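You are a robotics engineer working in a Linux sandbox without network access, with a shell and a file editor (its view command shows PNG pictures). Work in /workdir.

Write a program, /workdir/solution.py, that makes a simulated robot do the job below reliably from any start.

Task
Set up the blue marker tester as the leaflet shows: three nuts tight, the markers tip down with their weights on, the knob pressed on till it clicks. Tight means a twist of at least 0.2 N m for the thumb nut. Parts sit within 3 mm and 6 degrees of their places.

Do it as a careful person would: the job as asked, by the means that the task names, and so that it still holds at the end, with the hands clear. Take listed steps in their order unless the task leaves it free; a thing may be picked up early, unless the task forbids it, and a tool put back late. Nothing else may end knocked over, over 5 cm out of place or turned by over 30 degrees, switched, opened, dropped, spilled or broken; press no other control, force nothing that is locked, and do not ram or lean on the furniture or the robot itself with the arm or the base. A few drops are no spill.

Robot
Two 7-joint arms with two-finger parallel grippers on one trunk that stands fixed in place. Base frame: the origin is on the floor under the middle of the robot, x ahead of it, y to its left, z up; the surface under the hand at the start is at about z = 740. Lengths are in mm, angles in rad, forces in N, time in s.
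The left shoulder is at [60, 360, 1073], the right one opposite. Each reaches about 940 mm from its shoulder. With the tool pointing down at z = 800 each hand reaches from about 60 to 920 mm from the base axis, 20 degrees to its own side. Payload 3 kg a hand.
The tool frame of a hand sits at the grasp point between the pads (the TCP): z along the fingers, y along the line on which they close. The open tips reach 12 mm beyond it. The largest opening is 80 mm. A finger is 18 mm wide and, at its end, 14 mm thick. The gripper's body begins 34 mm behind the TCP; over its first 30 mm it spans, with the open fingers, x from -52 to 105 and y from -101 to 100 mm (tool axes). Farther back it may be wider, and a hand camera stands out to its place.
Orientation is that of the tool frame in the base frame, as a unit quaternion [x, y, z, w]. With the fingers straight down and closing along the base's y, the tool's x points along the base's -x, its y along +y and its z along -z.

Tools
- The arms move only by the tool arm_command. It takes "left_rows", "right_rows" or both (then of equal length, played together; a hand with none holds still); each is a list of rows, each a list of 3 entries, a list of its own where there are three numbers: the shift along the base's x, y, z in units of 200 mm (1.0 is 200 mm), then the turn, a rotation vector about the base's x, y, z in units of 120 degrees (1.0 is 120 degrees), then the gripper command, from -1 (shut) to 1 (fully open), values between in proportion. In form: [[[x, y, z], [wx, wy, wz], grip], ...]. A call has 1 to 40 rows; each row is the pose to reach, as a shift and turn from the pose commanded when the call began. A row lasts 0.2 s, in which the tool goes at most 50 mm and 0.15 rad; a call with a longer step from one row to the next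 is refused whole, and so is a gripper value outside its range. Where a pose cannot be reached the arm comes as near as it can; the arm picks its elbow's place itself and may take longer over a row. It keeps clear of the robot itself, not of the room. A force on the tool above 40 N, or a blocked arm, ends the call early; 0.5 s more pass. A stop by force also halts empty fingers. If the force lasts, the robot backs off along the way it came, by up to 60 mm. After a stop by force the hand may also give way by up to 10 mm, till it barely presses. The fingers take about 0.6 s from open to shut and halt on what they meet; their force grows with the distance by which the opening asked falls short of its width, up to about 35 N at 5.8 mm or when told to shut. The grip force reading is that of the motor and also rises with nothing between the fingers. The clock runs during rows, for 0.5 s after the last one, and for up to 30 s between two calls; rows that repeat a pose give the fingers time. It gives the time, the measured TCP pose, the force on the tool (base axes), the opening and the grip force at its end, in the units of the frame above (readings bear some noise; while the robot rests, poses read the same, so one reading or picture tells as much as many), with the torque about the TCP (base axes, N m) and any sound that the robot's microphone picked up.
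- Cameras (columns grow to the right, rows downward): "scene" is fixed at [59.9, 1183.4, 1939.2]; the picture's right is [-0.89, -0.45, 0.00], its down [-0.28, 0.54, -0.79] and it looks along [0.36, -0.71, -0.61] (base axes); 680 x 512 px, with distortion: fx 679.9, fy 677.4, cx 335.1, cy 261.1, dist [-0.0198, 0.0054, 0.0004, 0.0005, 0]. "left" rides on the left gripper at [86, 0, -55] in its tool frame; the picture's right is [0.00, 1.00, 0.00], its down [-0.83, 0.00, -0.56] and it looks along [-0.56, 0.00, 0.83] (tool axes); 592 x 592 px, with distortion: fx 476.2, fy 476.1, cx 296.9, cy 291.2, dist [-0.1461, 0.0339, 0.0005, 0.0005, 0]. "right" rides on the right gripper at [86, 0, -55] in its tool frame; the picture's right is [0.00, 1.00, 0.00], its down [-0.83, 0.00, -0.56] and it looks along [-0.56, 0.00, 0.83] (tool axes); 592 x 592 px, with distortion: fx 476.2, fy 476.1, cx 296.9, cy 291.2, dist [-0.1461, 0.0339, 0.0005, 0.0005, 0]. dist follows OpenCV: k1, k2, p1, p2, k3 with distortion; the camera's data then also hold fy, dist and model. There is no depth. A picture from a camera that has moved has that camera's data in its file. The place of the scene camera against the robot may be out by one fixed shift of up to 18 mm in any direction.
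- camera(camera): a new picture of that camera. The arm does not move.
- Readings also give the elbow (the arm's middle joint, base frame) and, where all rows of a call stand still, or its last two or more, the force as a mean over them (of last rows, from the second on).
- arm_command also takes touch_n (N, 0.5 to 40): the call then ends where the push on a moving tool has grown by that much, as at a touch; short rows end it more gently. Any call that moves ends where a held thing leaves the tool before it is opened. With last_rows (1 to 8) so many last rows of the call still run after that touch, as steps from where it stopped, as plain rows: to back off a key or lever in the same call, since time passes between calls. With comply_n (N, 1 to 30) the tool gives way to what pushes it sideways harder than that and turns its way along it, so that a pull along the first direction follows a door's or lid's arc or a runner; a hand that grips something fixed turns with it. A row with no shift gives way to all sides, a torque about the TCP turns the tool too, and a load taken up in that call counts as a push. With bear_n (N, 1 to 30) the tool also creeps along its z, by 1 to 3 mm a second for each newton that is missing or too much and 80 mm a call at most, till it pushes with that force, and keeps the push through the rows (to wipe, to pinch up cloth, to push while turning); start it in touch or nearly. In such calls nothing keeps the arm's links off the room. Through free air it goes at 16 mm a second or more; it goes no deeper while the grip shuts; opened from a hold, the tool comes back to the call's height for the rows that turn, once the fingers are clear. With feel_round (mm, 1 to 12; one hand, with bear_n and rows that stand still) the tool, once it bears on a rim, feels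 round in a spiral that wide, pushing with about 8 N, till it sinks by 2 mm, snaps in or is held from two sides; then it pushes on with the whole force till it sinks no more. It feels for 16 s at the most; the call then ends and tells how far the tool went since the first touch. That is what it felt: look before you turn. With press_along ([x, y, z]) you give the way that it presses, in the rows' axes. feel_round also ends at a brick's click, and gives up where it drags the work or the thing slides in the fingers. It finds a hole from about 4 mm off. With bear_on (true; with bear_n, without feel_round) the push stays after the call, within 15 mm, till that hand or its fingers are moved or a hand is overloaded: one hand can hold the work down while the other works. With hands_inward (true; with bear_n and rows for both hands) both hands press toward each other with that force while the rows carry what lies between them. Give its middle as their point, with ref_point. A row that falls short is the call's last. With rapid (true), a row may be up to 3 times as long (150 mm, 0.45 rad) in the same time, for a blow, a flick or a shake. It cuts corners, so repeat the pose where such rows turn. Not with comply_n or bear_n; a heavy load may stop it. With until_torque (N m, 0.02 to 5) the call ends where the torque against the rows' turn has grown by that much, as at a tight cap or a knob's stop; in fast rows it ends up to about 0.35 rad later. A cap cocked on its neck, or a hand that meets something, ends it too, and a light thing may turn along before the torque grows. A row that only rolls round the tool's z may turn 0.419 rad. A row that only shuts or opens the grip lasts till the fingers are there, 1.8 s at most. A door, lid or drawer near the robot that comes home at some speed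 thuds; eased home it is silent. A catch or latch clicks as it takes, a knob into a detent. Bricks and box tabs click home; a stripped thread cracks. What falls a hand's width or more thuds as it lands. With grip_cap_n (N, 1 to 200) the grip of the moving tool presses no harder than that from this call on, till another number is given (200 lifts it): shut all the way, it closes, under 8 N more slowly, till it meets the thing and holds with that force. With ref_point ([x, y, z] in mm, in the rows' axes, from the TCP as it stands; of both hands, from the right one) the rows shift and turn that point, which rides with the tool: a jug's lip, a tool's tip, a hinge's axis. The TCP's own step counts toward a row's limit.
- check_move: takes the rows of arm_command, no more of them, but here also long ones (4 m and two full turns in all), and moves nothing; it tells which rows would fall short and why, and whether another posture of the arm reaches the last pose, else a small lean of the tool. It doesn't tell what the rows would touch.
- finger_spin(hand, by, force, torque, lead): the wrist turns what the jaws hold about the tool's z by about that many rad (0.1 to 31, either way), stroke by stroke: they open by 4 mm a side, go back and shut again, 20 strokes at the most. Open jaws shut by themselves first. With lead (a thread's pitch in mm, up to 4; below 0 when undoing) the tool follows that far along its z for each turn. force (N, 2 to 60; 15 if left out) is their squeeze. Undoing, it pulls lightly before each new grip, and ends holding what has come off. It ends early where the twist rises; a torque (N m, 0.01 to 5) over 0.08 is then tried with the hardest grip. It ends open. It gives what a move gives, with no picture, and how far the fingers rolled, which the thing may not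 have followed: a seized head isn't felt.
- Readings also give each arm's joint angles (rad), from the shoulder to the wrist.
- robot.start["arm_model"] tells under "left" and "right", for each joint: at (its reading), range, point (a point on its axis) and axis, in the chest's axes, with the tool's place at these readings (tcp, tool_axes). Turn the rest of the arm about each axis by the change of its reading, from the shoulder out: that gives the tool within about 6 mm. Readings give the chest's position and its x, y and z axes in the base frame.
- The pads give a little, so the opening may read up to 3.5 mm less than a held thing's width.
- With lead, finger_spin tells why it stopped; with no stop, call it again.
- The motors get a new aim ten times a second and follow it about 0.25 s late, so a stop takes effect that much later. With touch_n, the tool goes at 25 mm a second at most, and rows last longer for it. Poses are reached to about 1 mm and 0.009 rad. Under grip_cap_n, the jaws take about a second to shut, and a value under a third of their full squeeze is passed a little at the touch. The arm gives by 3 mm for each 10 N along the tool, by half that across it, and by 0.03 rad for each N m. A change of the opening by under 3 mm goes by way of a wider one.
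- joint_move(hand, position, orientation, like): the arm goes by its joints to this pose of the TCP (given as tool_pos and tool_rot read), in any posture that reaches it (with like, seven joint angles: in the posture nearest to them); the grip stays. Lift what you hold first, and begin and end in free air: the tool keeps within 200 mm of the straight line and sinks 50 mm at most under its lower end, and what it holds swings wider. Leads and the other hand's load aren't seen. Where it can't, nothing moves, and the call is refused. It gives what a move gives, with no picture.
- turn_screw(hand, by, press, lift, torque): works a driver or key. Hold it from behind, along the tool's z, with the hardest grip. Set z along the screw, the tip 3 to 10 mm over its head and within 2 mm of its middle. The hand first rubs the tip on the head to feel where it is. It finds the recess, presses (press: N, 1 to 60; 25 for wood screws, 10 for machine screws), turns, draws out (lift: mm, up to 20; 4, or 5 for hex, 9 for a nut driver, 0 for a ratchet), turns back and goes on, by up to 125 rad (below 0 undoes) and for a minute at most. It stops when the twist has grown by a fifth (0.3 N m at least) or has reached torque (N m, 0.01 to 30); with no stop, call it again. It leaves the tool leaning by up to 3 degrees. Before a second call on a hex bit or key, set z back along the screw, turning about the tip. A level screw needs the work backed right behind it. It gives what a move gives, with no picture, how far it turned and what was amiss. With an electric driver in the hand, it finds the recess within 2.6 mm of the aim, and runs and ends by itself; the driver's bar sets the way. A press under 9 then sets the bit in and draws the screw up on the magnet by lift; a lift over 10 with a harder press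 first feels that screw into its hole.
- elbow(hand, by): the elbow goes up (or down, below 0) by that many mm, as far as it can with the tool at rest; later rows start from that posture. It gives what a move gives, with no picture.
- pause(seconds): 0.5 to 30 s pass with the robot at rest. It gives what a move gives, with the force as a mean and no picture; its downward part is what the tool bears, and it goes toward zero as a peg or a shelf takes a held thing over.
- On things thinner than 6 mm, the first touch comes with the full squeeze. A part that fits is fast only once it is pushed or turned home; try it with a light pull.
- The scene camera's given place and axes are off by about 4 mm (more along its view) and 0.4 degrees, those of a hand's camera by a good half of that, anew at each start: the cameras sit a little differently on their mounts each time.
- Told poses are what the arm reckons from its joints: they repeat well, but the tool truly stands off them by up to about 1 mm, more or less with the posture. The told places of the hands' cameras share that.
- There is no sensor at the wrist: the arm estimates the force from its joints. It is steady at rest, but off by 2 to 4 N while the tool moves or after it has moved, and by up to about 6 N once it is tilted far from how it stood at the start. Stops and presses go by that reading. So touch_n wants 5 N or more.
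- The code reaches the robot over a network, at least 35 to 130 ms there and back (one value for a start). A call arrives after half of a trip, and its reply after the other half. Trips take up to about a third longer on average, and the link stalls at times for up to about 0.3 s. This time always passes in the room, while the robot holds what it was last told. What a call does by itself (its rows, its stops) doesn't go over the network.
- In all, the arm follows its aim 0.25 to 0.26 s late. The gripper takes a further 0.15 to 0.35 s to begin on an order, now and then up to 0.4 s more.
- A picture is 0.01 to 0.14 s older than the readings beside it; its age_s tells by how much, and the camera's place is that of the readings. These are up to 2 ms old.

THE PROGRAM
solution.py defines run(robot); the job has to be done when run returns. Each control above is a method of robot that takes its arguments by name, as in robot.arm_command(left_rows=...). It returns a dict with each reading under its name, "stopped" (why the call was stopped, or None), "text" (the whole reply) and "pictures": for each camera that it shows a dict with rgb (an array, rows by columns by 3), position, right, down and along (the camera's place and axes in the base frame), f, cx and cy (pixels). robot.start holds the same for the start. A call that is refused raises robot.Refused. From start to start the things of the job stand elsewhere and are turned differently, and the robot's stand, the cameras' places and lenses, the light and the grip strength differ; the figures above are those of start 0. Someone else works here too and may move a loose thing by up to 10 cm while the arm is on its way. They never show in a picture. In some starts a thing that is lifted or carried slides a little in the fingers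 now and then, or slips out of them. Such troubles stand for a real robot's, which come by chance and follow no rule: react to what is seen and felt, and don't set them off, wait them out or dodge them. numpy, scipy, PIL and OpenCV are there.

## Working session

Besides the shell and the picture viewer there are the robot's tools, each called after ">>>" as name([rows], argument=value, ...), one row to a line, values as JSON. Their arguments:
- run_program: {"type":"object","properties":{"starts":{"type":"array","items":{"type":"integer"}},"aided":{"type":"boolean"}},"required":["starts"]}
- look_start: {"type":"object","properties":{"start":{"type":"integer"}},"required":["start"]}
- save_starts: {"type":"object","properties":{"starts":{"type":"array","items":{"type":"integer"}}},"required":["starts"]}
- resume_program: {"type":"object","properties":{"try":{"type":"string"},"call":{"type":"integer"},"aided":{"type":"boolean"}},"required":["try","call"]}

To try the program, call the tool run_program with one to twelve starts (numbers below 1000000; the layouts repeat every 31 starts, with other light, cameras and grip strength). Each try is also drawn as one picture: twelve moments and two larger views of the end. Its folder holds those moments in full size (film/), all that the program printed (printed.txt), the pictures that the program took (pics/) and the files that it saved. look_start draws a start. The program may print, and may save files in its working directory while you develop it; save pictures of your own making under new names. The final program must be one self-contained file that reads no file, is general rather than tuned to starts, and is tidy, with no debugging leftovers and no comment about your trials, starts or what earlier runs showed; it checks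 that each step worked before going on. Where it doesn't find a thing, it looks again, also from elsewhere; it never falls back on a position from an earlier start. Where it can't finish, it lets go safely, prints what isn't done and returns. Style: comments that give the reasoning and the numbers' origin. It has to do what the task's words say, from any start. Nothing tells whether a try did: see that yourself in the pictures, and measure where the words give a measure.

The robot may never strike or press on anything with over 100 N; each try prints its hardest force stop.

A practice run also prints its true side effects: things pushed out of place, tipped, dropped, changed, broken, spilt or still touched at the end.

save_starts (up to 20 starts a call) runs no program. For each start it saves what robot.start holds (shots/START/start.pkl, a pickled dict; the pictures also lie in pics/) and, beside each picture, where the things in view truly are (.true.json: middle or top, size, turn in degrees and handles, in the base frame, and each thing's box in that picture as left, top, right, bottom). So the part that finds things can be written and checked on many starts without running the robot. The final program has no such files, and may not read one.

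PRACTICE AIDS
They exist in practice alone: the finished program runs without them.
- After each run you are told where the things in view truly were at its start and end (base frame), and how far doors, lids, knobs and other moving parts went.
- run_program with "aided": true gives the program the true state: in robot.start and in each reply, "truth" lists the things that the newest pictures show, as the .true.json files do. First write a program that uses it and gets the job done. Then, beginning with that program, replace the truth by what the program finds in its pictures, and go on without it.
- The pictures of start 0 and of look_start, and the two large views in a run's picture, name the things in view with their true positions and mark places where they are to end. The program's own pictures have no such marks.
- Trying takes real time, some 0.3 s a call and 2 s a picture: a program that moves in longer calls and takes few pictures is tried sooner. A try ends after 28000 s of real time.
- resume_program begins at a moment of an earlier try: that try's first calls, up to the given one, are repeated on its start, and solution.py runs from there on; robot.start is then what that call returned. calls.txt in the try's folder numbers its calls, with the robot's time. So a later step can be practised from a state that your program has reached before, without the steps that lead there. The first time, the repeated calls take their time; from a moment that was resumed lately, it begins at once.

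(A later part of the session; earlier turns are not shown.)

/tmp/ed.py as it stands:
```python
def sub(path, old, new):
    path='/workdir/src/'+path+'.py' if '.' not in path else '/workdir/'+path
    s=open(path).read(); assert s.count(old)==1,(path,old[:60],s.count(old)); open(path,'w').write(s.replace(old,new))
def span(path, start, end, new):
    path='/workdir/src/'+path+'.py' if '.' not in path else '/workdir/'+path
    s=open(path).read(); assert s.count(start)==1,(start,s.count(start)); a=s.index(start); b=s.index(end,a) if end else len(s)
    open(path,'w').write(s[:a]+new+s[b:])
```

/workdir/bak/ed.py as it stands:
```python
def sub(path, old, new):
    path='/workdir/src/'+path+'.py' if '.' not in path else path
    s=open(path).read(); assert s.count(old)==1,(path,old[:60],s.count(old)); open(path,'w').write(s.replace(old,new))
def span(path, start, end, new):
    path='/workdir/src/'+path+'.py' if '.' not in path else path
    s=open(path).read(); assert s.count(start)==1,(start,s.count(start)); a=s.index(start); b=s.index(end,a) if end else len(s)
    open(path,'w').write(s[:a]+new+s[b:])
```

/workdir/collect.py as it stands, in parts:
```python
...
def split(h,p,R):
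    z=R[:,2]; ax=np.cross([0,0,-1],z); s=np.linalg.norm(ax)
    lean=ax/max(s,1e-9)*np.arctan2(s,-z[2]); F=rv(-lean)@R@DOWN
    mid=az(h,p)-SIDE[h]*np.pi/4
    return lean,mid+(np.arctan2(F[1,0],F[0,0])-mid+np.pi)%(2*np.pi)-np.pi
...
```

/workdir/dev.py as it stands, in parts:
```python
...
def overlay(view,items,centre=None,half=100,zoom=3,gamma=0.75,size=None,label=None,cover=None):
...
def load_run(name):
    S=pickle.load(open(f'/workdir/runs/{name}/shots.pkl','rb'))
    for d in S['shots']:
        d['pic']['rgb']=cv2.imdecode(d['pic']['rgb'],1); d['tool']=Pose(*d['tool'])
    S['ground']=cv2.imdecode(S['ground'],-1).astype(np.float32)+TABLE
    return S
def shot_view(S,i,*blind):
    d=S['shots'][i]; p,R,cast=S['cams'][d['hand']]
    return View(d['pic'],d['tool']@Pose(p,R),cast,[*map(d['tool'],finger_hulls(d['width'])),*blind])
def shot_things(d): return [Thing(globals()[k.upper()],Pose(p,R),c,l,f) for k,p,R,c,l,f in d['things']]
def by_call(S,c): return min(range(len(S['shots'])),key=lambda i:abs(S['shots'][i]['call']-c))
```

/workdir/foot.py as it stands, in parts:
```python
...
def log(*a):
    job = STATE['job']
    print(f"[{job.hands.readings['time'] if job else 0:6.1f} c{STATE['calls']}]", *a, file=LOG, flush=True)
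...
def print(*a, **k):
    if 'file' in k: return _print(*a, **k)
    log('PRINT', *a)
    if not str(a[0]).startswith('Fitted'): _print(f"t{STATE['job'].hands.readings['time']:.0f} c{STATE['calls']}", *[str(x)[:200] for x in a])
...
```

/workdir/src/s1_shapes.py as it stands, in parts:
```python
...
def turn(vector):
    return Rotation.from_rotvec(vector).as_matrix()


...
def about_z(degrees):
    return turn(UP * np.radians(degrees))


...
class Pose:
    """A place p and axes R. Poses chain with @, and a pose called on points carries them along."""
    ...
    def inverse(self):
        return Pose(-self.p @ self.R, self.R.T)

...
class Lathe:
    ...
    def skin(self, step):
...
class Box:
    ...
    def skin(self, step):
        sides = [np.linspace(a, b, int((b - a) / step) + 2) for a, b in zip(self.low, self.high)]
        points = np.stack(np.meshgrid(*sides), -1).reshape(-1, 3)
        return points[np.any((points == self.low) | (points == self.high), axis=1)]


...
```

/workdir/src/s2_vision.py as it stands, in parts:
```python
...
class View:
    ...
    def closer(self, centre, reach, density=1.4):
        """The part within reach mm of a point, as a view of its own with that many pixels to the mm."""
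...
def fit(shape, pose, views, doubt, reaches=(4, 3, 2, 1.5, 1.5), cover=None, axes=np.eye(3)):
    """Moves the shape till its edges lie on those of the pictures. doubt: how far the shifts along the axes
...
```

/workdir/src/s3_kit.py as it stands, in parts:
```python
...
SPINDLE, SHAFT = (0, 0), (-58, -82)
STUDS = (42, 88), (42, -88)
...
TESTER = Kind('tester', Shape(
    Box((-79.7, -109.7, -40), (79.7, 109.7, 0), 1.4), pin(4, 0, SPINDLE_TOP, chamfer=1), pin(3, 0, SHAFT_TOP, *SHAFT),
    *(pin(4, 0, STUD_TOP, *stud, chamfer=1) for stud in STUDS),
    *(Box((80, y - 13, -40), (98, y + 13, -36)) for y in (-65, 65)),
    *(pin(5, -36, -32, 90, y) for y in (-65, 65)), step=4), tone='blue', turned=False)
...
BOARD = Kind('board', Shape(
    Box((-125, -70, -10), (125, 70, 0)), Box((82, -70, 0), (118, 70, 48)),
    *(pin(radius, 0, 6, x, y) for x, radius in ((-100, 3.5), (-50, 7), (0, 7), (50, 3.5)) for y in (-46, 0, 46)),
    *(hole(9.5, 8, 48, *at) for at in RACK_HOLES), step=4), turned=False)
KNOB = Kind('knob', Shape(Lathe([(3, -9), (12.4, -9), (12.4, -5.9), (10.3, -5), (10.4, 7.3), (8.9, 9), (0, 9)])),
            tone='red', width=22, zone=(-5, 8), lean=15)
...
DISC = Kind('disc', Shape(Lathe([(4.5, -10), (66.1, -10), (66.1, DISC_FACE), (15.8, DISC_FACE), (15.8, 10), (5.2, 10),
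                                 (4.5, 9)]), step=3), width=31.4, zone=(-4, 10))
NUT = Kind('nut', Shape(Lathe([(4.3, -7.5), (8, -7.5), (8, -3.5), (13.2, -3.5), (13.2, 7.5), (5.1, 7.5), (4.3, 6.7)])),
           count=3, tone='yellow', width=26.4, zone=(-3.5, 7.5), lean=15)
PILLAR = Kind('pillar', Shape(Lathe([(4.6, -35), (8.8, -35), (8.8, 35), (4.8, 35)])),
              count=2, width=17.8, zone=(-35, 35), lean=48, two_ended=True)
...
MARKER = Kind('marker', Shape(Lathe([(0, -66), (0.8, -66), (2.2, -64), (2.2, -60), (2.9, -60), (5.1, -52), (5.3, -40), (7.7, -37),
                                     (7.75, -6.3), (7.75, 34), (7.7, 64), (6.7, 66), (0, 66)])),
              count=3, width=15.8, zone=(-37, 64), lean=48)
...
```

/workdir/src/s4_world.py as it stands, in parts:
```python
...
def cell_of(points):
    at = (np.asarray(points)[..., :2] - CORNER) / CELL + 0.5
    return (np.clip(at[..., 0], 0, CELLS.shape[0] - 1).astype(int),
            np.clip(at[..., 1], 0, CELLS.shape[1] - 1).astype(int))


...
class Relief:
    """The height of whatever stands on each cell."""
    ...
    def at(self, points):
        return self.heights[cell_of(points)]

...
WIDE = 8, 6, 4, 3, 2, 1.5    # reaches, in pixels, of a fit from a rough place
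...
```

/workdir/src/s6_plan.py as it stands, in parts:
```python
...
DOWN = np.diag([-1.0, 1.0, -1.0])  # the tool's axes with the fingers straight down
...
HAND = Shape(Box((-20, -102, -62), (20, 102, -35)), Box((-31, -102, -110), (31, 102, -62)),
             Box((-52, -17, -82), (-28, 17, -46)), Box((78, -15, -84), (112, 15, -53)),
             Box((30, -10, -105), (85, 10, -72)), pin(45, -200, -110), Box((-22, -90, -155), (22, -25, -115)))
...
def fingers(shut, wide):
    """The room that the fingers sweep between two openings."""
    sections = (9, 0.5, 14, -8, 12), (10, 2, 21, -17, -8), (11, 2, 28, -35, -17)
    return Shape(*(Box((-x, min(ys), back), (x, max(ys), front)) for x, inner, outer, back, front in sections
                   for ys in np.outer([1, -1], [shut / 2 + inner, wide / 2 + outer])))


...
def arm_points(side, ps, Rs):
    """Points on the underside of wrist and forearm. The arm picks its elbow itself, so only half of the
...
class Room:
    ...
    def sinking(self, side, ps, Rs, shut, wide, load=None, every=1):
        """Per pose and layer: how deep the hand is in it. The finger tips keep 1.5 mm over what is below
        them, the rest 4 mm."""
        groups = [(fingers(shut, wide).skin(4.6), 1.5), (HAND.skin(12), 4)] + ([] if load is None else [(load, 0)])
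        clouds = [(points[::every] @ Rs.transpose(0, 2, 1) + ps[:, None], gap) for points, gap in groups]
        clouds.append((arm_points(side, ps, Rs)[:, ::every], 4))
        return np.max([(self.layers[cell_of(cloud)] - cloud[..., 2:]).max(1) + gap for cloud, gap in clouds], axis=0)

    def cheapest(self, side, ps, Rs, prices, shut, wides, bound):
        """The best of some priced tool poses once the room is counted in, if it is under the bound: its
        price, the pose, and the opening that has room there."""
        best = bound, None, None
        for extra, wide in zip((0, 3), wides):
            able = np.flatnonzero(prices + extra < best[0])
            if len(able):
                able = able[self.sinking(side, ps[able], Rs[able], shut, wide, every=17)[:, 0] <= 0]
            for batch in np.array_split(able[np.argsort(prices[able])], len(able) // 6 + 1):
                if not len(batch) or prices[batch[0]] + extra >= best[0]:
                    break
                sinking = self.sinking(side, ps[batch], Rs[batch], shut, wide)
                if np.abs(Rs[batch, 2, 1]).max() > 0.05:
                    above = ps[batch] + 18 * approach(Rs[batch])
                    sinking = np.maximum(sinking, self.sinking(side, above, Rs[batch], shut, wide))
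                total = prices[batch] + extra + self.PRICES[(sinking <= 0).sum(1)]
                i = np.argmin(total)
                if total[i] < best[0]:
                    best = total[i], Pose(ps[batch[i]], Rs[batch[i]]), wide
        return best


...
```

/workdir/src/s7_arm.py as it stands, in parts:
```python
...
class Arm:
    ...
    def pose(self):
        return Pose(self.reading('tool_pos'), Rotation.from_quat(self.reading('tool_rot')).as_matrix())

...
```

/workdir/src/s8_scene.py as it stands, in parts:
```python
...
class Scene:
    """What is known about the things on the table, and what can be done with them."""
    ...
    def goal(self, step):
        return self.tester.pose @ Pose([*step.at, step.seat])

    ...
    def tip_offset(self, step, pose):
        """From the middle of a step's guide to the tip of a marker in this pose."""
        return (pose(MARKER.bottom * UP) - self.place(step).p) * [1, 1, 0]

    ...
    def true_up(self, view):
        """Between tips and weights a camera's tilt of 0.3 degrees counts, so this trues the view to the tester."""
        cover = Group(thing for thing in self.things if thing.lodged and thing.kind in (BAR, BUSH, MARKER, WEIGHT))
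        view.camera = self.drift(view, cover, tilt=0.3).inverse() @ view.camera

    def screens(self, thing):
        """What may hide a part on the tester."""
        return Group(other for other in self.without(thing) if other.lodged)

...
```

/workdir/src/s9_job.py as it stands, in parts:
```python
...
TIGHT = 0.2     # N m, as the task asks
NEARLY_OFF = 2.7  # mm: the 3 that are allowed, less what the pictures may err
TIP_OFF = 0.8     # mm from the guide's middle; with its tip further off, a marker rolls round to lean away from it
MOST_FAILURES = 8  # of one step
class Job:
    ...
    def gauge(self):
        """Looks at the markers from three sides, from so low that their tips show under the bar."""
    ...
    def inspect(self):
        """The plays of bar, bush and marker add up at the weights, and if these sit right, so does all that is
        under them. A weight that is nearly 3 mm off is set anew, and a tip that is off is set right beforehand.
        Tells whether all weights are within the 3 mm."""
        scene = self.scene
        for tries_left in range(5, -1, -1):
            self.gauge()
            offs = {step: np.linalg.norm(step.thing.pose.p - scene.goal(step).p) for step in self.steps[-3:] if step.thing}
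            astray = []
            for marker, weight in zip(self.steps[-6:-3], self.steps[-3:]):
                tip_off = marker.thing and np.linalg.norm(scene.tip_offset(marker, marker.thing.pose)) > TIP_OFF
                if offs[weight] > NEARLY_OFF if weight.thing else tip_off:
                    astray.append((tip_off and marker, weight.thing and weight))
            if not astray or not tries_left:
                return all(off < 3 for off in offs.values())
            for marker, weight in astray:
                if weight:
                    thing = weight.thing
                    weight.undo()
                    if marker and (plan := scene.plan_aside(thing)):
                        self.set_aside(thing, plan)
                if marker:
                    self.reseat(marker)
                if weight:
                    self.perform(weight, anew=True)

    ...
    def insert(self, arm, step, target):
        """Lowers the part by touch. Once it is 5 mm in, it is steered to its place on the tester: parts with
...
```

```bash
cd /workdir; export OMP_NUM_THREADS=1; cat > /tmp/a10.py <<'EOF'
import sys; sys.path.insert(0,'/workdir')
from dev import *
import re
R=[]
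for r in sorted(glob.glob('/workdir/runs/040*')):
    name=r.split('/')[-1]; S=load_run(name)
    c=[int(m.group(1)) for l in open(r+'/log.txt') if (m:=re.search(r'c(\d+)\] PRINT G c',l))][1]
    idx=[i for i,d in enumerate(S['shots']) if d['call']<=c][-3:]
    sc=Scene(); sc.things=shot_things(S['shots'][idx[-1]+1]); sc.tester=sc.things[0]; sc.ground=S['ground']
    views=[shot_view(S,i) for i in idx]
    for v in views: sc.true_up(v)
    row=[]
    T=sc.tester.pose
    for k in (TESTER,KNOB,DISC,NUT,PILLAR):
        ts=sorted([t for t in sc.things if t.kind is k],key=lambda t:t.pose.p[1])
        for t in ts:
            near=[v.closer(t.pose.p,k.size+20,2.2) for v in views]
            p,s=fit(k.shape,t.pose,near,[1,1,0.2,0,0,0],WIDE,sc.screens(t))
            nom=min([T([*a,0]) for a in (SPINDLE,SHAFT,*STUDS)],key=lambda q:np.linalg.norm(q[:2]-p.p[:2]))
            row+=list((p.p-nom)[:2])
    R.append(row); print(name,S['shots'][idx[0]]['hand'][0],np.round(row,1),round(T.yaw,2))
print('tester knob disc nutR nutC nutL pilR pilL'); print(np.round(np.mean(R,0),2)); print(np.round(np.std(R,0),2))
EOF
python /tmp/a10.py
```

```text
040_start34 r [ 0.  -0.1 -0.  -0.1  0.4 -0.3 -0.  -0.  -0.2  0.1 -0.1  0.1 -0.2  0.6  0.4  0.4] -0.07
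040_start43 r [-0.   0.   0.1  0.   0.4 -0.3  0.2  0.3 -0.  -0.   0.2 -0.  -0.6  0.2  0.4  0.2] 0.03
040_start45 r [-0.1  0.1  0.  -0.  -0.3 -0.3  0.   0.1  0.   0.   0.2 -0.  -0.2  0.4  0.2  0.5] 0.08
040_start46 l [ 0.1  0.1 -0.   0.2  0.7 -0.  -0.  -0.1 -0.1  0.1 -0.1  0.2 -0.6  0.   0.2 -0. ] -0.06
040_start47 r [ 0.   0.3  0.1  0.   0.6 -0.2  0.1  0.2 -0.   0.   0.1 -0.  -0.2 -0.1  0.7  0.5] 0.0
040_start49 r [-0.2  0.1  0.2 -0.2  0.1 -0.5  0.3  0.1 -0.2 -0.1 -0.2 -0.  -0.  -0.3  0.3  0.2] -0.04
040_start52 r [-0.3  0.2  0.2 -0.5  0.4 -0.3  0.3 -0.  -0.3 -0.4 -0.2 -0.3  0.3 -0.2  0.2 -0. ] -0.01
040_start55 r [-0.1  0.3 -0.  -0.   0.4 -0.2  0.1  0.  -0.2  0.   0.1  0.1 -0.1  0.4 -0.   0.7] -0.04
040_start56 r [-0.   0.1 -0.  -0.   0.5  0.2  0.1 -0.1 -0.1 -0.1  0.1 -0.   0.2  0.1  0.2  0.2] 0.07
040_start61 r [-0.2  0.  -0.2  0.1  0.4 -0.1 -0.   0.2 -0.1  0.3  0.5  0.3 -0.3  0.3  0.5  0. ] -0.15
040_start62 r [-0.1  0.2  0.1 -0.2  0.3  0.1  0.4 -0.3 -0.1 -0.3  0.  -0.1  0.   0.3  0.4 -0. ] -0.14
040_start63 r [-0.   0.2 -0.3  0.1  0.5 -0.2 -0.1 -0.  -0.1  0.   0.4  0.   0.1  0.   0.9 -0.5] -0.05
tester knob disc nutR nutC nutL pilR pilL
[-0.07  0.12 -0.   -0.05  0.37 -0.18  0.12  0.02 -0.13 -0.02  0.09  0.02 -0.14  0.15  0.35  0.18]
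[0.09 0.11 0.15 0.17 0.24 0.19 0.16 0.16 0.08 0.16 0.22 0.14 0.26 0.26 0.23 0.3 ]
```

```bash
cd /workdir; L=runs/040_start63/log.txt; a=$(grep -n "c87\] PRINT Look" $L | cut -d: -f1); b=$(grep -n "c186\] PRINT Look" $L | cut -d: -f1); sed -n "$((a-8)),$((b+2))p" $L | grep -vE "picture:|drift:|before: held|refit|^    [a-z]*(marker|pillar|board|bush|weight)" | cut -c1-200 | awk '!/^      \./ || /touch|stopped/ || NR<10' | head -90
```

```text
[ 157.5 c82] examine: disc was [ 727.6 -357.9  750. ] T0.0 seen [ 729.  -357.4  750. ] T0.0 err [ 1.  -0.4 -0. ] trueT0 (0.1s)
      . 158.6 c83 r n2  p[728.9, -358.0, 787.7] F[0.1, -0.4, -0.6] T[0.01, -0.02, -0.03] w45.2 g0 e1243  
      . 159.6 c84 r n2  p[729.1, -357.1, 787.5] F[-0.4, -0.9, 1.1] T[0.13, -0.12, -0.02] w45.2 g0 e1243  
      . 161.8 c85 r n8 {'touch_n': 8} p[728.9, -357.3, 759.8] F[-0.2, 0.6, 0.2] T[-0.12, -0.17, 0.13] w45.2 g0 e1227  
      . 163.5 c86 r n1  p[728.9, -357.3, 759.8] F[0.0, -0.9, 0.4] T[0.06, -0.01, 0.17] w31.5 g22 e1227  
      . 164.9 c87 r n4  p[729.2, -357.5, 777.0] F[-0.3, -0.3, 0.0] T[0.06, -0.02, -0.01] w0.0 g16 e1237  
[ 164.9 c87] PRINT Looking again: the disc slipped out of the right hand.
      . 165.9 c88 r n1  p[728.8, -357.4, 777.0] F[0.6, -1.2, -0.1] T[0.23, 0.12, 0.08] w11.0 g0 e1238  
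      . 167.3 c89 r n4  p[728.5, -357.3, 797.2] F[-0.1, -0.2, 0.3] T[-0.04, -0.11, -0.05] w11.0 g0 e1250  
[ 190.2 c108] take_stock: 
    tester [ 700.1 -140.5  780. ] T0.0
    disc [ 729.  -357.4  750. ] T0.0
    bar [ 528.3 -168.5  745. ] T0.0
    nut [456.8 -56.8 747.5] T0.0
    nut [492.5  79.7 747.5] T0.0
    nut [705.9   8.4 757.5] T0.0
    missing [] (9.6s)
[ 190.2 c108] urgent: [] (9.6s)
[ 190.2 c108] STEP the disc
[ 190.2 c108] TAKE disc [ 729.  -357.4  750. ] T0.0 right price 0.8 pitch 0 at [0.  0.  9.4] open 45 pick [ 729.  -357.4  759.4] lean 0 yaw 45 place [ 700.1 -140.5  809.4] lean 0 yaw 75
[ 222.4 c111] examine: disc was [ 729.  -357.4  750. ] T0.0 seen [ 728.7 -357.6  750. ] T0.0 err [ 0.7 -0.6 -0. ] trueT0 (0.1s)
      . 226.7 c114 r n8 {'touch_n': 8} p[728.6, -357.6, 759.8] F[-1.1, 0.4, 0.6] T[0.03, -0.29, 0.03] w44.8 g0 e1226  
[ 234.3 c118] look_past_load: held [-0.1  0.   9.6] load [ 700.5 -139.6  848. ] T0.6 err [ 0.5 -0.6  0. ] trueT0 (1.0s)
[ 234.3 c118] sight: goal [ 701.1 -140.1  800. ] mouth [ 701.1 -140.1  820. ] (0.1s)
      . 237.8 c120 r n8 {'touch_n': 8} p[701.1, -140.7, 838.2] F[-1.3, -0.1, -2.6] T[0.04, -0.16, -0.04] w31.5 g21 e1260 stopped in row 3 (right hand): the force on the tool changed by as much as was 
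[ 237.8 c120] short: True [ 0.1 -0.5 28.6] (0.0s)
[ 237.8 c120] short: True [ 0.1 -0.5 28.6] (0.0s)
[ 239.2 c122] look_past_load: held [-0.1  0.   9.5] load [ 701.  -140.6  847.8] T0.1 err [-0.  -0.6 -0.2] trueT0 (0.9s)
[ 239.2 c122] sight: goal [ 700.6 -140.3  800. ] mouth [ 700.6 -140.3  820. ] (0.1s)
      . 243.1 c124 r n8 {'touch_n': 8} p[701.2, -139.9, 829.2] F[0.0, 0.5, -2.6] T[-0.04, 0.0, -0.03] w31.5 g20 e1255 stopped in row 5 (right hand): the force on the tool changed by as much as was ask
[ 243.1 c124] short: True [ 0.5  0.5 19.7] (0.0s)
      . 246.2 c125 r n2 {'bear_n': 12, 'feel_round': 4, 'press_along': [0, 0, -1]} p[701.0, -140.4, 809.2] F[-1.5, -0.5, -1.7] T[0.03, -0.09, 0.05] w31.5 g21 e1246 stopped in row 2 (right hand): it sa
      . 247.3 c126 r n2 {'touch_n': 8} p[701.1, -140.3, 809.3] F[-1.0, -0.1, -2.8] T[0.01, -0.16, 0.02] w31.5 g21 e1246 stopped in row 2 (right hand): the force on the tool changed by as much as was a
[ 247.3 c126] short: False [ 0.4  0.1 -0.2] (0.0s)
[ 252.4 c130] examine: disc was [ 700.1 -140.5  800. ] T0.0 seen [ 701.2 -140.6  800.3] T0.4 err [ 0.2 -0.6  0.3] trueT0 (0.1s)
[ 252.4 c130] PRINT Fitted the disc.
[ 252.4 c130] STEP the nut on the spindle
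[ 252.4 c130] TAKE nut [705.9   8.4 757.5] T0.0 right price 13.0 pitch -6 at [0.  0.  9.7] open 33 pick [705.9   8.4 767.2] lean 6 yaw 60 place [ 700.1 -140.5  834.2] lean 6 yaw 67
[ 256.4 c132] examine: nut was [705.9   8.4 757.5] T0.0 seen [707.    7.7 757.5] T0.0 err [ 1.  -0.3  0.5] trueT0 (0.2s)
[ 256.4 c132] TAKE nut [707.    7.7 757.5] T0.0 right price 13.0 pitch 0 at [0.  0.  6.3] open 33 pick [707.    7.7 763.8] lean 0 yaw 53 place [ 700.1 -140.5  830.8] lean 0 yaw 67
[ 259.3 c134] examine: nut was [707.    7.7 757.5] T0.0 seen [707.    7.5 757.5] T0.0 err [ 1.  -0.5  0.5] trueT0 (0.2s)
      . 268.3 c137 r n18 {'touch_n': 8} p[707.7, 8.3, 783.7] F[0.2, -0.3, 0.8] T[-0.05, -0.06, -0.09] w33.4 g0 e1172 stopped in row 15 (right hand): the force on the tool changed by as much as was ask
[ 268.3 c137] PRINT Looking again: the fingers met something at the nut.
[ 292.6 c156] take_stock: 
    tester [ 700.1 -140.5  780. ] T0.0
    bar [ 528.3 -168.5  745. ] T0.0
    nut [456.8 -56.8 747.5] T0.0
    nut [492.5  79.7 747.5] T0.0
    nut [707.    7.5 757.5] T0.0
    missing [] (7.5s)
[ 292.6 c156] urgent: [] (8.7s)
[ 292.6 c156] STEP the nut on the spindle
[ 292.6 c156] TAKE nut [707.    7.5 757.5] T0.0 right price 13.6 pitch -10 at [ 0.   0.  10.2] open 33 pick [707.    7.5 767.7] lean 10 yaw 60 place [ 700.1 -140.5  834.7] lean 10 yaw 67
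[ 321.4 c159] examine: nut was [707.    7.5 757.5] T0.0 seen [706.7   7.5 757.5] T0.0 err [ 0.7 -0.5  0.5] trueT0 (0.2s)
      . 330.1 c162 r n18 {'touch_n': 8} p[706.0, 8.6, 792.9] F[0.8, -0.3, 2.4] T[-0.15, 0.01, 0.07] w33.4 g0 e1196 stopped in row 13 (right hand): the force on the tool passed its limit at 40 N (the r
[ 330.1 c162] PRINT Looking again: the right arm met something: stopped in row 13 (right hand): the force on the tool passed its limit at 40 N (the readings are from after the stop); the commanded pos
[ 354.3 c181] take_stock: 
    tester [ 700.1 -140.5  780. ] T0.0
    bar [ 528.3 -168.5  745. ] T0.0
    nut [456.8 -56.8 747.5] T0.0
    nut [492.5  79.7 747.5] T0.0
    nut [706.7   7.5 757.5] T0.0
    missing [] (8.8s)
[ 354.3 c181] urgent: [] (14.6s)
[ 354.3 c181] STEP the nut on the spindle
[ 354.3 c181] TAKE nut [456.8 -56.8 747.5] T0.0 right price 0.7 pitch -3 at [0.  0.  9.3] open 40 pick [456.8 -56.8 756.8] lean 3 yaw 83 place [ 700.1 -140.5  833.8] lean 3 yaw 67
[ 392.6 c186] examine: nut was [456.8 -56.8 747.5] T0.0 seen None (0.6s)
[ 392.6 c186] PRINT Looking again: the nut is not where it was.
```

```bash
cd /workdir; L=runs/040_start63/log.txt; grep -E "c13[5-7] |c16[0-3] " $L | cut -c1-330; grep -n -A16 "c108\] take_stock" $L | cut -c1-80; grep "TAKE nut" $L | cut -c1-180; export OMP_NUM_THREADS=1; cat > /tmp/v1.py <<'EOF'
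import sys; sys.path.insert(0,'/workdir')
from dev import *
S=load_run('040_start63'); ims=[]
for c in (134,159):
    i=by_call(S,c); d=S['shots'][i]; v=shot_view(S,i); T=shot_things(d)
    ims.append(overlay(v,[(t.kind.shape,t.pose) for t in T if t.kind in (NUT,MARKER,PILLAR,BOARD,TESTER)],size=600))
from PIL import Image; Image.fromarray(np.hstack(ims)).save('/workdir/v/a.png')
EOF
python /tmp/v1.py
```

```text
      . 262.2 c135 r n10  p[707.1, 7.2, 792.5] F[-0.1, -0.2, -0.5] T[-0.01, -0.16, -0.06] w33.4 g0 e1178  
      . 264.8 c136 r n10  p[707.3, 7.6, 844.7] F[-0.3, -1.2, 0.7] T[0.1, 0.04, -0.04] w33.4 g0 e1206  
      . 268.3 c137 r n18 {'touch_n': 8} p[707.7, 8.3, 783.7] F[0.2, -0.3, 0.8] T[-0.05, -0.06, -0.09] w33.4 g0 e1172 stopped in row 15 (right hand): the force on the tool changed by as much as was asked; the commanded pose now  
      . 324.5 c160 r n11  p[706.4, 8.3, 796.7] F[0.9, 2.1, 2.0] T[-0.21, -0.03, 0.13] w33.4 g0 e1198  
      . 326.9 c161 r n9  p[707.4, 6.7, 847.6] F[-0.6, 0.1, 1.0] T[-0.03, -0.07, 0.06] w33.4 g0 e1226  
      . 330.1 c162 r n18 {'touch_n': 8} p[706.0, 8.6, 792.9] F[0.8, -0.3, 2.4] T[-0.15, 0.01, 0.07] w33.4 g0 e1196 stopped in row 13 (right hand): the force on the tool passed its limit at 40 N (the readings are from after th 
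      . 335.3 c163 r n23  p[400.0, -479.8, 1059.8] F[-0.9, -1.0, 0.6] T[0.11, -0.07, 0.1] w33.4 g0 e1383  
188:[ 190.2 c108] take_stock: 
189-    tester [ 700.1 -140.5  780. ] T0.0
190-    board [669.8  70.4 750. ] T0.0
191-    disc [ 729.  -357.4  750. ] T0.0
192-    bar [ 528.3 -168.5  745. ] T0.0
193-    pillar [719.8 116.6 785. ] T0.1
194-    pillar [720.   70.5 785. ] T0.2
195-    redmarker [768.2 116.6 820. ] T1.3
196-    blackmarker [770.  69. 820.] T1.4
197-    bluemarker [770.2  23.1 820. ] T1.5
198-    bush [526.2  -6.  754.9] T180.0
199-    nut [456.8 -56.8 747.5] T0.0
200-    bush [ 438.5 -249.7  755. ] T0.0
201-    nut [492.5  79.7 747.5] T0.0
202-    bush [ 606.  -117.1  755. ] T0.0
203-    weight [425.3 176.  754. ] T0.0
204-    nut [705.9   8.4 757.5] T0.0
[ 252.4 c130] TAKE nut [705.9   8.4 757.5] T0.0 right price 13.0 pitch -6 at [0.  0.  9.7] open 33 pick [705.9   8.4 767.2] lean 6 yaw 60 place [ 700.1 -140.5  834.2] lean 6 yaw 67
[ 256.4 c132] TAKE nut [707.    7.7 757.5] T0.0 right price 13.0 pitch 0 at [0.  0.  6.3] open 33 pick [707.    7.7 763.8] lean 0 yaw 53 place [ 700.1 -140.5  830.8] lean 0 yaw 67
[ 292.6 c156] TAKE nut [707.    7.5 757.5] T0.0 right price 13.6 pitch -10 at [ 0.   0.  10.2] open 33 pick [707.    7.5 767.7] lean 10 yaw 60 place [ 700.1 -140.5  834.7] lean 10 
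[ 354.3 c181] TAKE nut [456.8 -56.8 747.5] T0.0 right price 0.7 pitch -3 at [0.  0.  9.3] open 40 pick [456.8 -56.8 756.8] lean 3 yaw 83 place [ 700.1 -140.5  833.8] lean 3 yaw 67
[ 415.1 c205] TAKE nut [492.5  79.7 747.5] T0.0 right price 0.7 pitch -3 at [0.  0.  9.3] open 40 pick [492.5  79.7 756.8] lean 3 yaw 90 place [ 700.1 -140.5  833.8] lean 3 yaw 67
[ 689.7 c299] TAKE nut [390.9 -68.3 747.5] T0.0 right price 0.7 pitch -3 at [0.  0.  9.3] open 40 pick [390.9 -68.3 756.8] lean 3 yaw 90 place [742.2 -52.6 883.8] lean 3 yaw 67
[ 810.1 c339] TAKE nut [706.7   7.5 757.5] T0.0 right price 16.7 pitch -15 at [ 0.   0.  13.2] open 33 pick [706.7   7.5 770.7] lean 15 yaw 330 place [ 742.  -228.6  887.7] lean 15
```

View /workdir/v/a.png

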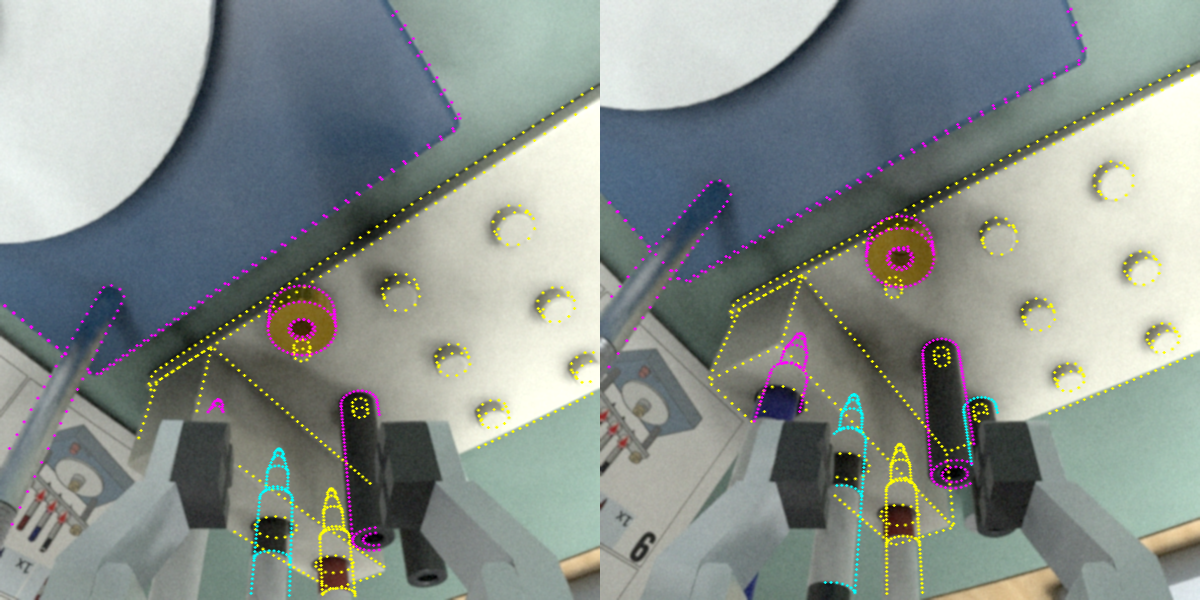

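```bash
cd /workdir; export OMP_NUM_THREADS=1; cat > /tmp/v2.py <<'EOF'
import sys; sys.path.insert(0,'/workdir')
from dev import *
S=load_run('040_start63')
for c,p,yaw,pitch in ((134,[707.7,8.3,783.7],53,0),(159,[706,8.6,790],60,-10)):
    d=S['shots'][by_call(S,c)]; T=shot_things(d)
    R=about_z(yaw)@turn([0,np.radians(pitch),0])@DOWN; tool=Pose(p,R); print('pic tool',d['tool'].R.round(2).tolist(),'mine',R.round(2).tolist())
    for t in T:
        pts=tool.inverse()(t.skin(2)); 
        H=np.r_[HAND.skin(4),fingers(26,33).skin(4.6)]
        from scipy.spatial import cKDTree
        dd,ii=cKDTree(H).query(pts); k=dd.argmin()
        if dd[k]<25: print(t.kind.name,t.pose.p,'gap %.1f'%dd[k],'tool pt',pts[k].round(0),'world',tool(pts[k]).round(0))
    A=arm_points('right',tool.p[None],R[None])[0]; rel=Relief(S['ground'],T); print('arm clearance',(A[:,2]-rel.at(A)).min())
EOF
python /tmp/v2.py
```

```text
pic tool [[-0.61, -0.79, 0.0], [-0.79, 0.61, -0.0], [-0.0, -0.0, -1.0]] mine [[-0.6, -0.8, 0.0], [-0.8, 0.6, 0.0], [0.0, 0.0, -1.0]]
tester [ 700.08 -140.53  780.  ] gap 0.3 tool pt [ 31. -67. -69.] world [743. -57. 853.]
board [669.83  70.36 750.  ] gap 9.7 tool pt [-20. -40. -14.] world [752.   0. 798.]
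pillar [720.04  70.52 785.  ] gap 10.2 tool pt [-53.  20. -36.] world [724.  63. 820.]
marker [770.17  23.14 820.  ] gap 9.7 tool pt [-41. -42. -98.] world [765.  16. 882.]
nut [707.02   7.7  757.5 ] gap 6.7 tool pt [-0. 13. 19.] world [697.  17. 765.]
arm clearance 117.58232421875005
pic tool [[-0.5, -0.87, -0.01], [-0.87, 0.5, -0.0], [0.0, 0.01, -1.0]] mine [[-0.49, -0.87, 0.09], [-0.85, 0.5, 0.15], [-0.17, 0.0, -0.98]]
tester [ 700.08 -140.53  780.  ] gap 0.8 tool pt [ 20. -62. -62.] world [744. -49. 847.]
board [669.83  70.36 750.  ] gap 9.8 tool pt [-17. -44.  -5.] world [752.   0. 798.]
marker [770.17  23.14 820.  ] gap 16.5 tool pt [-47. -50. -60.] world [767.  15. 858.]
nut [707.     7.51 757.5 ] gap 11.6 tool pt [ 11. -13.  23.] world [714.  -4. 765.]
arm clearance 143.9393600560918
```

```bash
cd /workdir; cat /tmp/h.py; sed -n '/^class Shape/,$p' src/s1_shapes.py; grep -h "TAKE" runs/040*/log.txt | grep -oE "TAKE [a-z]+ .* price [0-9.]+" | awk '{print $2, $NF}' | awk '$2>9' | sort | tr '\n' ';'
```

```text
import sys; sys.path.insert(0,'/workdir')
from dev import *
W=pickle.load(open('/workdir/worlds.pkl','rb'))
def world(n):
    sc=Scene(); sc.things=[Thing(globals()[k.upper()],Pose(p,R),c) for k,p,R,c in W[n][0]]; sc.ground=W[n][1]; sc.tester=sc.things[0]; sc.tester.fitted=True
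    if n==18:
        t=[t for t in sc.things if t.kind is WEIGHT and t.pose.tilt>80][0]; t.pose=Pose([539,-134,754])
    if n==0: sc.things.append(Thing(MARKER,Pose([819,166,820]),'red'))
    return sc
def one(n):
    n,seed=n if isinstance(n,tuple) else (n,None); rng=np.random.default_rng([n,seed or 0]); when=rng.integers(18) if seed else -1
    sc=world(n); s=[f'{n}:']; t0=time.time(); steps=leaflet()
    def way(t):
        f=sc.next_aside(t)
        if not f or f[0].kind is MARKER:
            t1=time.time(); r=sc.choose_rake(t,sc.loose(MARKER) or [a.thing for a,b in zip(steps[-6:-3],steps[-3:]) if a.thing and not b.thing])
            if r:
                m,p=r; s.append(f'<{t.kind.name} {t.pose.p[:2].round()} {p.side[0]}{p.grasp.pitch}/{p.price:.0f} {time.time()-t1:.0f}s')
                for k in range(20):
                    a=sc.plan_aside(t)
                    rk=Rake(sc.relief(t,m),p.side,p.grasp.tool.inverse(),t)
                    if a and (a.picking<7 or rk.arrived): break
                    st=rk.plan()
                    if not st: s.append('STUCK'); return False
                    t.pose=at_rest(t.kind,Pose([*st[2],0],t.pose.R)); s.append(f'{st[2][0]:.0f},{st[2][1]:.0f}@{180-st[0].tilt:.0f}')
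                s.append(f'{time.time()-t1:.0f}s>'); return True
        if not f: s.append(f'[X {t.kind.name} {t.pose.p.round()} T{t.pose.tilt:.0f}]'); return False
        o,p=f; pose=p.target
        o.pose=at_rest(o.kind,pose); o.moves+=1
        s.append(f'R{o.kind.name}:{p.side[0]}{p.grasp.pitch}/{p.price:.0f}'); return True
    for t in sc.urgent(steps):
        m=t.moves
        for _ in range(10):
            if t.moves==m and not way(t): break
    s.append(f'|{time.time()-t0:.0f}s|')
    for k,st in enumerate(steps):
        if n==9 and not seed and k==17: t=sc.choose(st)[0]; s.append(f'{t.pose.p}'); t.pose=Pose([950,144,754])
        if k==when and st.kind not in (MARKER,PILLAR):
            t=sc.choose(st)[0]; cl=sc.relief(t).clearance(TABLE+1)
            for _ in range(50):
                q=at_rest(t.kind,t.pose.shifted(about_z(rng.uniform(0,360))[:,0]*rng.uniform(50,100)))
                if cl[cell_of(q(t.kind.shape.skin(4)))].min()>4 and q.p[0]>410: s.append(f'MOVE {t.kind.name} {t.pose.p[:2].round()}>{q.p[:2].round()}'); t.pose=q; break
        for _ in range(14):
            t,p=sc.choose(st)
            if p or not way(t): break
        if p and p.price>9: s.append(f'{st.kind.name}:{p.side[0]}{p.grasp.pitch}/{p.price:.0f}')
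        if not p: s.append(f'FAIL {st.title}')
        t.pose=sc.goal(st)
        if st.kind is NUT:
            side,start,deg=plan_strokes(sc.room(t),t.pose); s.append(f'({side and side[0]}{deg:.0f}/{start and 180-start.tilt:.0f})')
        t.fitted=True; st.thing=t
    print(*s,f'{time.time()-t0:.0f}s',flush=True)
if __name__=='__main__':
    for k in MOVABLE: grasps(k)
    from multiprocessing import Pool
    cv2.setNumThreads(1)
    Pool(2).map(one,[(n,s) for s in range(1,9) for n in range(31)] if sys.argv[1:]==['mc'] else list(map(int,sys.argv[1:])) or range(31),1)
class Shape:
    """Bodies that make up one thing. step is the spacing of the points along its edges."""
    SIGHT = np.array([0.7, 1.5, 3, 5, 8, 12, 17, 23, 30, 40, 55])

    def __init__(self, *bodies, step=2.0):
        self.bodies, self.step = bodies, step

    def holds(self, points):
        inside = np.zeros(points.shape[:-1], bool)
        for body in self.bodies:
            inside = inside & ~body.holds(points) if body.cut else inside | body.holds(points)
        return inside

    def hides(self, points, eye):
        return self.holds(points[:, None] + unit(eye - points)[:, None] * self.SIGHT[:, None]).any(1)

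    def edges(self, pose, eye, coarse=1):
        """The edges that the eye sees, as points and directions in the base frame."""
        eye = pose.inverse()(eye)
        found = np.concatenate([body.edges(eye, self.step * coarse) for body in self.bodies])
        found = found[~self.hides(found[:, :3], eye)]
        return pose(found[:, :3]), found[:, 3:] @ pose.R.T

    @functools.cache
    def skin(self, step):
        return np.concatenate([body.skin(step) for body in self.bodies if not body.cut])

    def aspects(self):
        """A turned shape's edges as seen from 0, 10, ... 180 degrees off its axis, padded to one length,
        and which entries count."""
        eyes = [350 * np.array([np.sin(a), 0, np.cos(a)]) for a in np.radians(np.arange(0, 181, 10))]
        seen = [np.hstack(self.edges(Pose(), eye, coarse=1.7)) for eye in eyes]
        length = max(map(len, seen))
        return (np.array([np.resize(edges, (length, 6)) for edges in seen]),
                np.array([np.arange(length) < len(edges) for edges in seen]))
bar 9.8;bush 11.4;bush 11.4;bush 11.4;bush 11.4;bush 11.5;bush 11.7;bush 20.1;bush 20.3;bush 20.7;bush 33.4;knob 20.3;nut 13.0;nut 13.0;nut 13.6;nut 16.7;pillar 10.0;redmarker 10.4;ring 13.7;weight 11.5;weight 11.5;weight 11.5;weight 12.0;weight 12.1;weight 12.5;weight 15.9;weight 20.6;weight 20.6;weight 20.8;weight 22.1;weight 23.8;weight 23.8;weight 26.9;
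```

```bash
cd /workdir; export OMP_NUM_THREADS=1; cat > /tmp/e4.py <<'EOF'
exec(open('/tmp/ed.py').read())
span('s6_plan', '''        """Per pose and layer: how deep the hand is in it.''', "    def cheapest", '''        """Per pose and layer: how deep the hand is in it. The finger tips keep 1.5 mm over what is below
        them, the rest 4 mm. The hand's bulk always keeps 3 mm to the sides: a stud would else pass between its points."""
        groups = [(fingers(shut, wide).skin(4.6), 1.5), (HAND.skin(9), 4)] + ([] if load is None else [(load, 0)])
        clouds = [(points[::every] @ Rs.transpose(0, 2, 1) + ps[:, None], gap) for points, gap in groups]
        clouds.append((arm_points(side, ps, Rs)[:, ::every], 4))
        depths = np.array([(self.layers[cell_of(cloud)] - cloud[..., 2:]).max(1) + gap for cloud, gap in clouds])
        depths[1, :, 0] = depths[1, :, 1]
        return depths.max(0)

''')
span('s9_job', "        for tries_left in range(5, -1, -1):", "            for marker, weight in astray:", '''        # The pictures err by some 0.2 mm, and so the limit starts that much under 3 mm and more. A try may
        # turn out worse than the last, so each round is a little less strict.
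        for limit in np.linspace(2.65, 3, 9):
            self.gauge()
            offs = {step: np.linalg.norm(step.thing.pose.p - scene.goal(step).p) for step in self.steps[-3:] if step.thing}
            astray = []
            for marker, weight in zip(self.steps[-6:-3], self.steps[-3:]):
                tip_off = marker.thing and np.linalg.norm(scene.tip_offset(marker, marker.thing.pose)) > TIP_OFF
                if offs[weight] > limit if weight.thing else tip_off:
                    astray.append((tip_off and marker, weight.thing and weight))
            if not astray or limit == 3:
                return all(off < 3 for off in offs.values())
''')
sub('s9_job', "NEARLY_OFF = 2.7  # mm: the 3 that are allowed, less what the pictures may err\n", "")
EOF
python /tmp/e4.py; python -c "
from dev import *
print(len(HAND.skin(12)),len(HAND.skin(9)),len(fingers(26,33).skin(4.6)))"; (timeout 1500 python /tmp/h.py > /tmp/h_new.txt 2>&1 &) ; sleep 5; L=runs/040_start43/log.txt; grep -B7 "slipped out" $L | cut -c1-170
```

```text
1344 2218 748
[ 689.2 c269] picture: #51 (0.0s)
[ 689.2 c269] examine: nut was [620.8 336.1 747.5] T0.0 seen [620.2 336.  747.5] T0.0 (no truth) (0.2s)
      . 691.6 c270 l n7  p[620.7, 335.8, 781.8] F[-1.7, -2.1, 0.6] T[0.23, -0.23, 0.08] w40.3 g0 e1297  
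      . 692.6 c271 l n2  p[620.7, 335.9, 781.9] F[-1.3, -2.4, 0.6] T[0.24, -0.19, 0.07] w40.3 g0 e1297  
      . 694.9 c272 l n8 {'touch_n': 8} p[620.2, 336.1, 753.3] F[-0.3, -1.1, 1.7] T[0.22, -0.05, 0.02] w40.3 g0 e1280  
      . 696.1 c273 l n1  p[620.2, 336.1, 753.2] F[0.5, -1.2, 2.4] T[0.2, 0.02, -0.05] w25.5 g21 e1280  
      . 697.6 c274 l n4  p[620.2, 336.1, 771.9] F[-0.1, 0.2, -1.1] T[0.12, -0.03, 0.0] w0.0 g16 e1291  
[ 697.6 c274] PRINT Looking again: the nut slipped out of the left hand.
--
[ 779.4 c312] examine: nut was [512.6 223.5 747.5] T0.0 seen [513.5 223.6 747.5] T0.0 (no truth) (0.2s)
      . 780.7 c313 r n2  p[514.7, 223.8, 785.4] F[-1.7, 1.1, -0.5] T[-0.14, -0.08, 0.11] w39.8 g0 e1158  
      . 781.8 c314 r n2  p[513.0, 223.6, 784.6] F[-1.0, -0.9, -0.2] T[0.11, -0.01, 0.01] w39.8 g0 e1157  
      . 784.0 c315 r n8 {'touch_n': 8} p[513.6, 223.8, 756.5] F[-1.4, -0.3, 1.1] T[0.03, -0.16, 0.22] w39.8 g0 e1141  
      . 785.4 c316 r n1  p[513.5, 223.8, 756.3] F[-2.0, -0.5, 1.0] T[0.07, -0.24, 0.21] w26.3 g22 e1141  
      . 786.9 c317 r n4  p[513.0, 223.2, 774.5] F[-0.3, 0.2, -0.7] T[-0.13, -0.05, 0.0] w26.3 g22 e1152  
      . 789.7 c318 r n17  p[711.9, -25.6, 873.3] F[1.6, 0.3, 1.6] T[-0.14, 0.21, 0.09] w0.0 g17 e1198 stopped in row 12 (right hand): the held thing left the tool; the co
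[ 789.7 c318] PRINT Looking again: the nut slipped out of the right hand.
--
[1076.2 c432] examine: bush was [524.2 204.2 753.9] T90.0 seen [525.5 205.  753.9] T90.0 err [ 0.5 -0.   0.9] trueT90 (0.2s)
      . 1078.6 c433 r n7  p[517.4, 212.6, 785.5] F[0.0, -1.1, 1.4] T[0.08, 0.13, -0.09] w42.1 g0 e1044  
      . 1079.7 c434 r n2  p[517.8, 213.6, 784.4] F[-0.9, 0.1, 2.0] T[0.1, 0.08, -0.01] w42.1 g0 e1046  
      . 1081.9 c435 r n8 {'touch_n': 8} p[517.6, 212.3, 756.7] F[-0.2, 1.8, 0.5] T[-0.14, 0.05, -0.24] w42.1 g0 e1036  
      . 1083.4 c436 r n1  p[517.6, 212.4, 756.8] F[0.2, 1.8, 0.4] T[-0.15, 0.04, -0.23] w27.3 g22 e1036  
      . 1084.9 c437 r n4  p[517.9, 212.0, 775.2] F[-1.2, -0.6, 0.9] T[0.01, -0.16, -0.03] w27.3 g22 e1048  
      . 1088.0 c438 r n19  p[525.0, 207.7, 787.9] F[0.5, 0.2, 0.8] T[-0.08, 0.02, -0.16] w0.0 g18 e1137 stopped in row 13 (right hand): the held thing left the tool; the 
[1088.0 c438] PRINT Looking again: the bush slipped out of the right hand.
--
[1144.4 c462] examine: bush was [556.7 214.6 753.5] T89.9 seen [557.4 215.1 753.9] T90.0 err [0.4 0.1 0.9] trueT90 (0.3s)
      . 1146.8 c463 r n7  p[552.6, 219.0, 784.7] F[-0.9, -0.6, 2.3] T[0.08, 0.08, -0.15] w42.1 g0 e1043  
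      . 1147.8 c464 r n2  p[552.6, 219.0, 784.8] F[-1.1, -0.9, 2.6] T[0.1, 0.07, -0.08] w42.1 g0 e1043  
      . 1150.1 c465 r n8 {'touch_n': 8} p[551.3, 219.2, 756.5] F[0.2, -0.1, 3.3] T[0.02, 0.2, -0.26] w42.1 g0 e1031  
      . 1151.1 c466 r n1  p[551.2, 219.3, 756.7] F[0.0, 0.6, 2.9] T[-0.06, 0.2, -0.29] w27.3 g22 e1031  
      . 1152.5 c467 r n4  p[550.9, 219.4, 775.3] F[-1.6, 1.0, 0.2] T[-0.04, -0.21, -0.19] w27.3 g22 e1043  
      . 1156.2 c468 r n19  p[534.6, 208.6, 788.1] F[-0.7, 0.5, 1.6] T[-0.14, -0.03, -0.09] w0.0 g17 e1159 stopped in row 15 (right hand): the held thing left the tool; th
[1156.2 c468] PRINT Looking again: the bush slipped out of the right hand.
```

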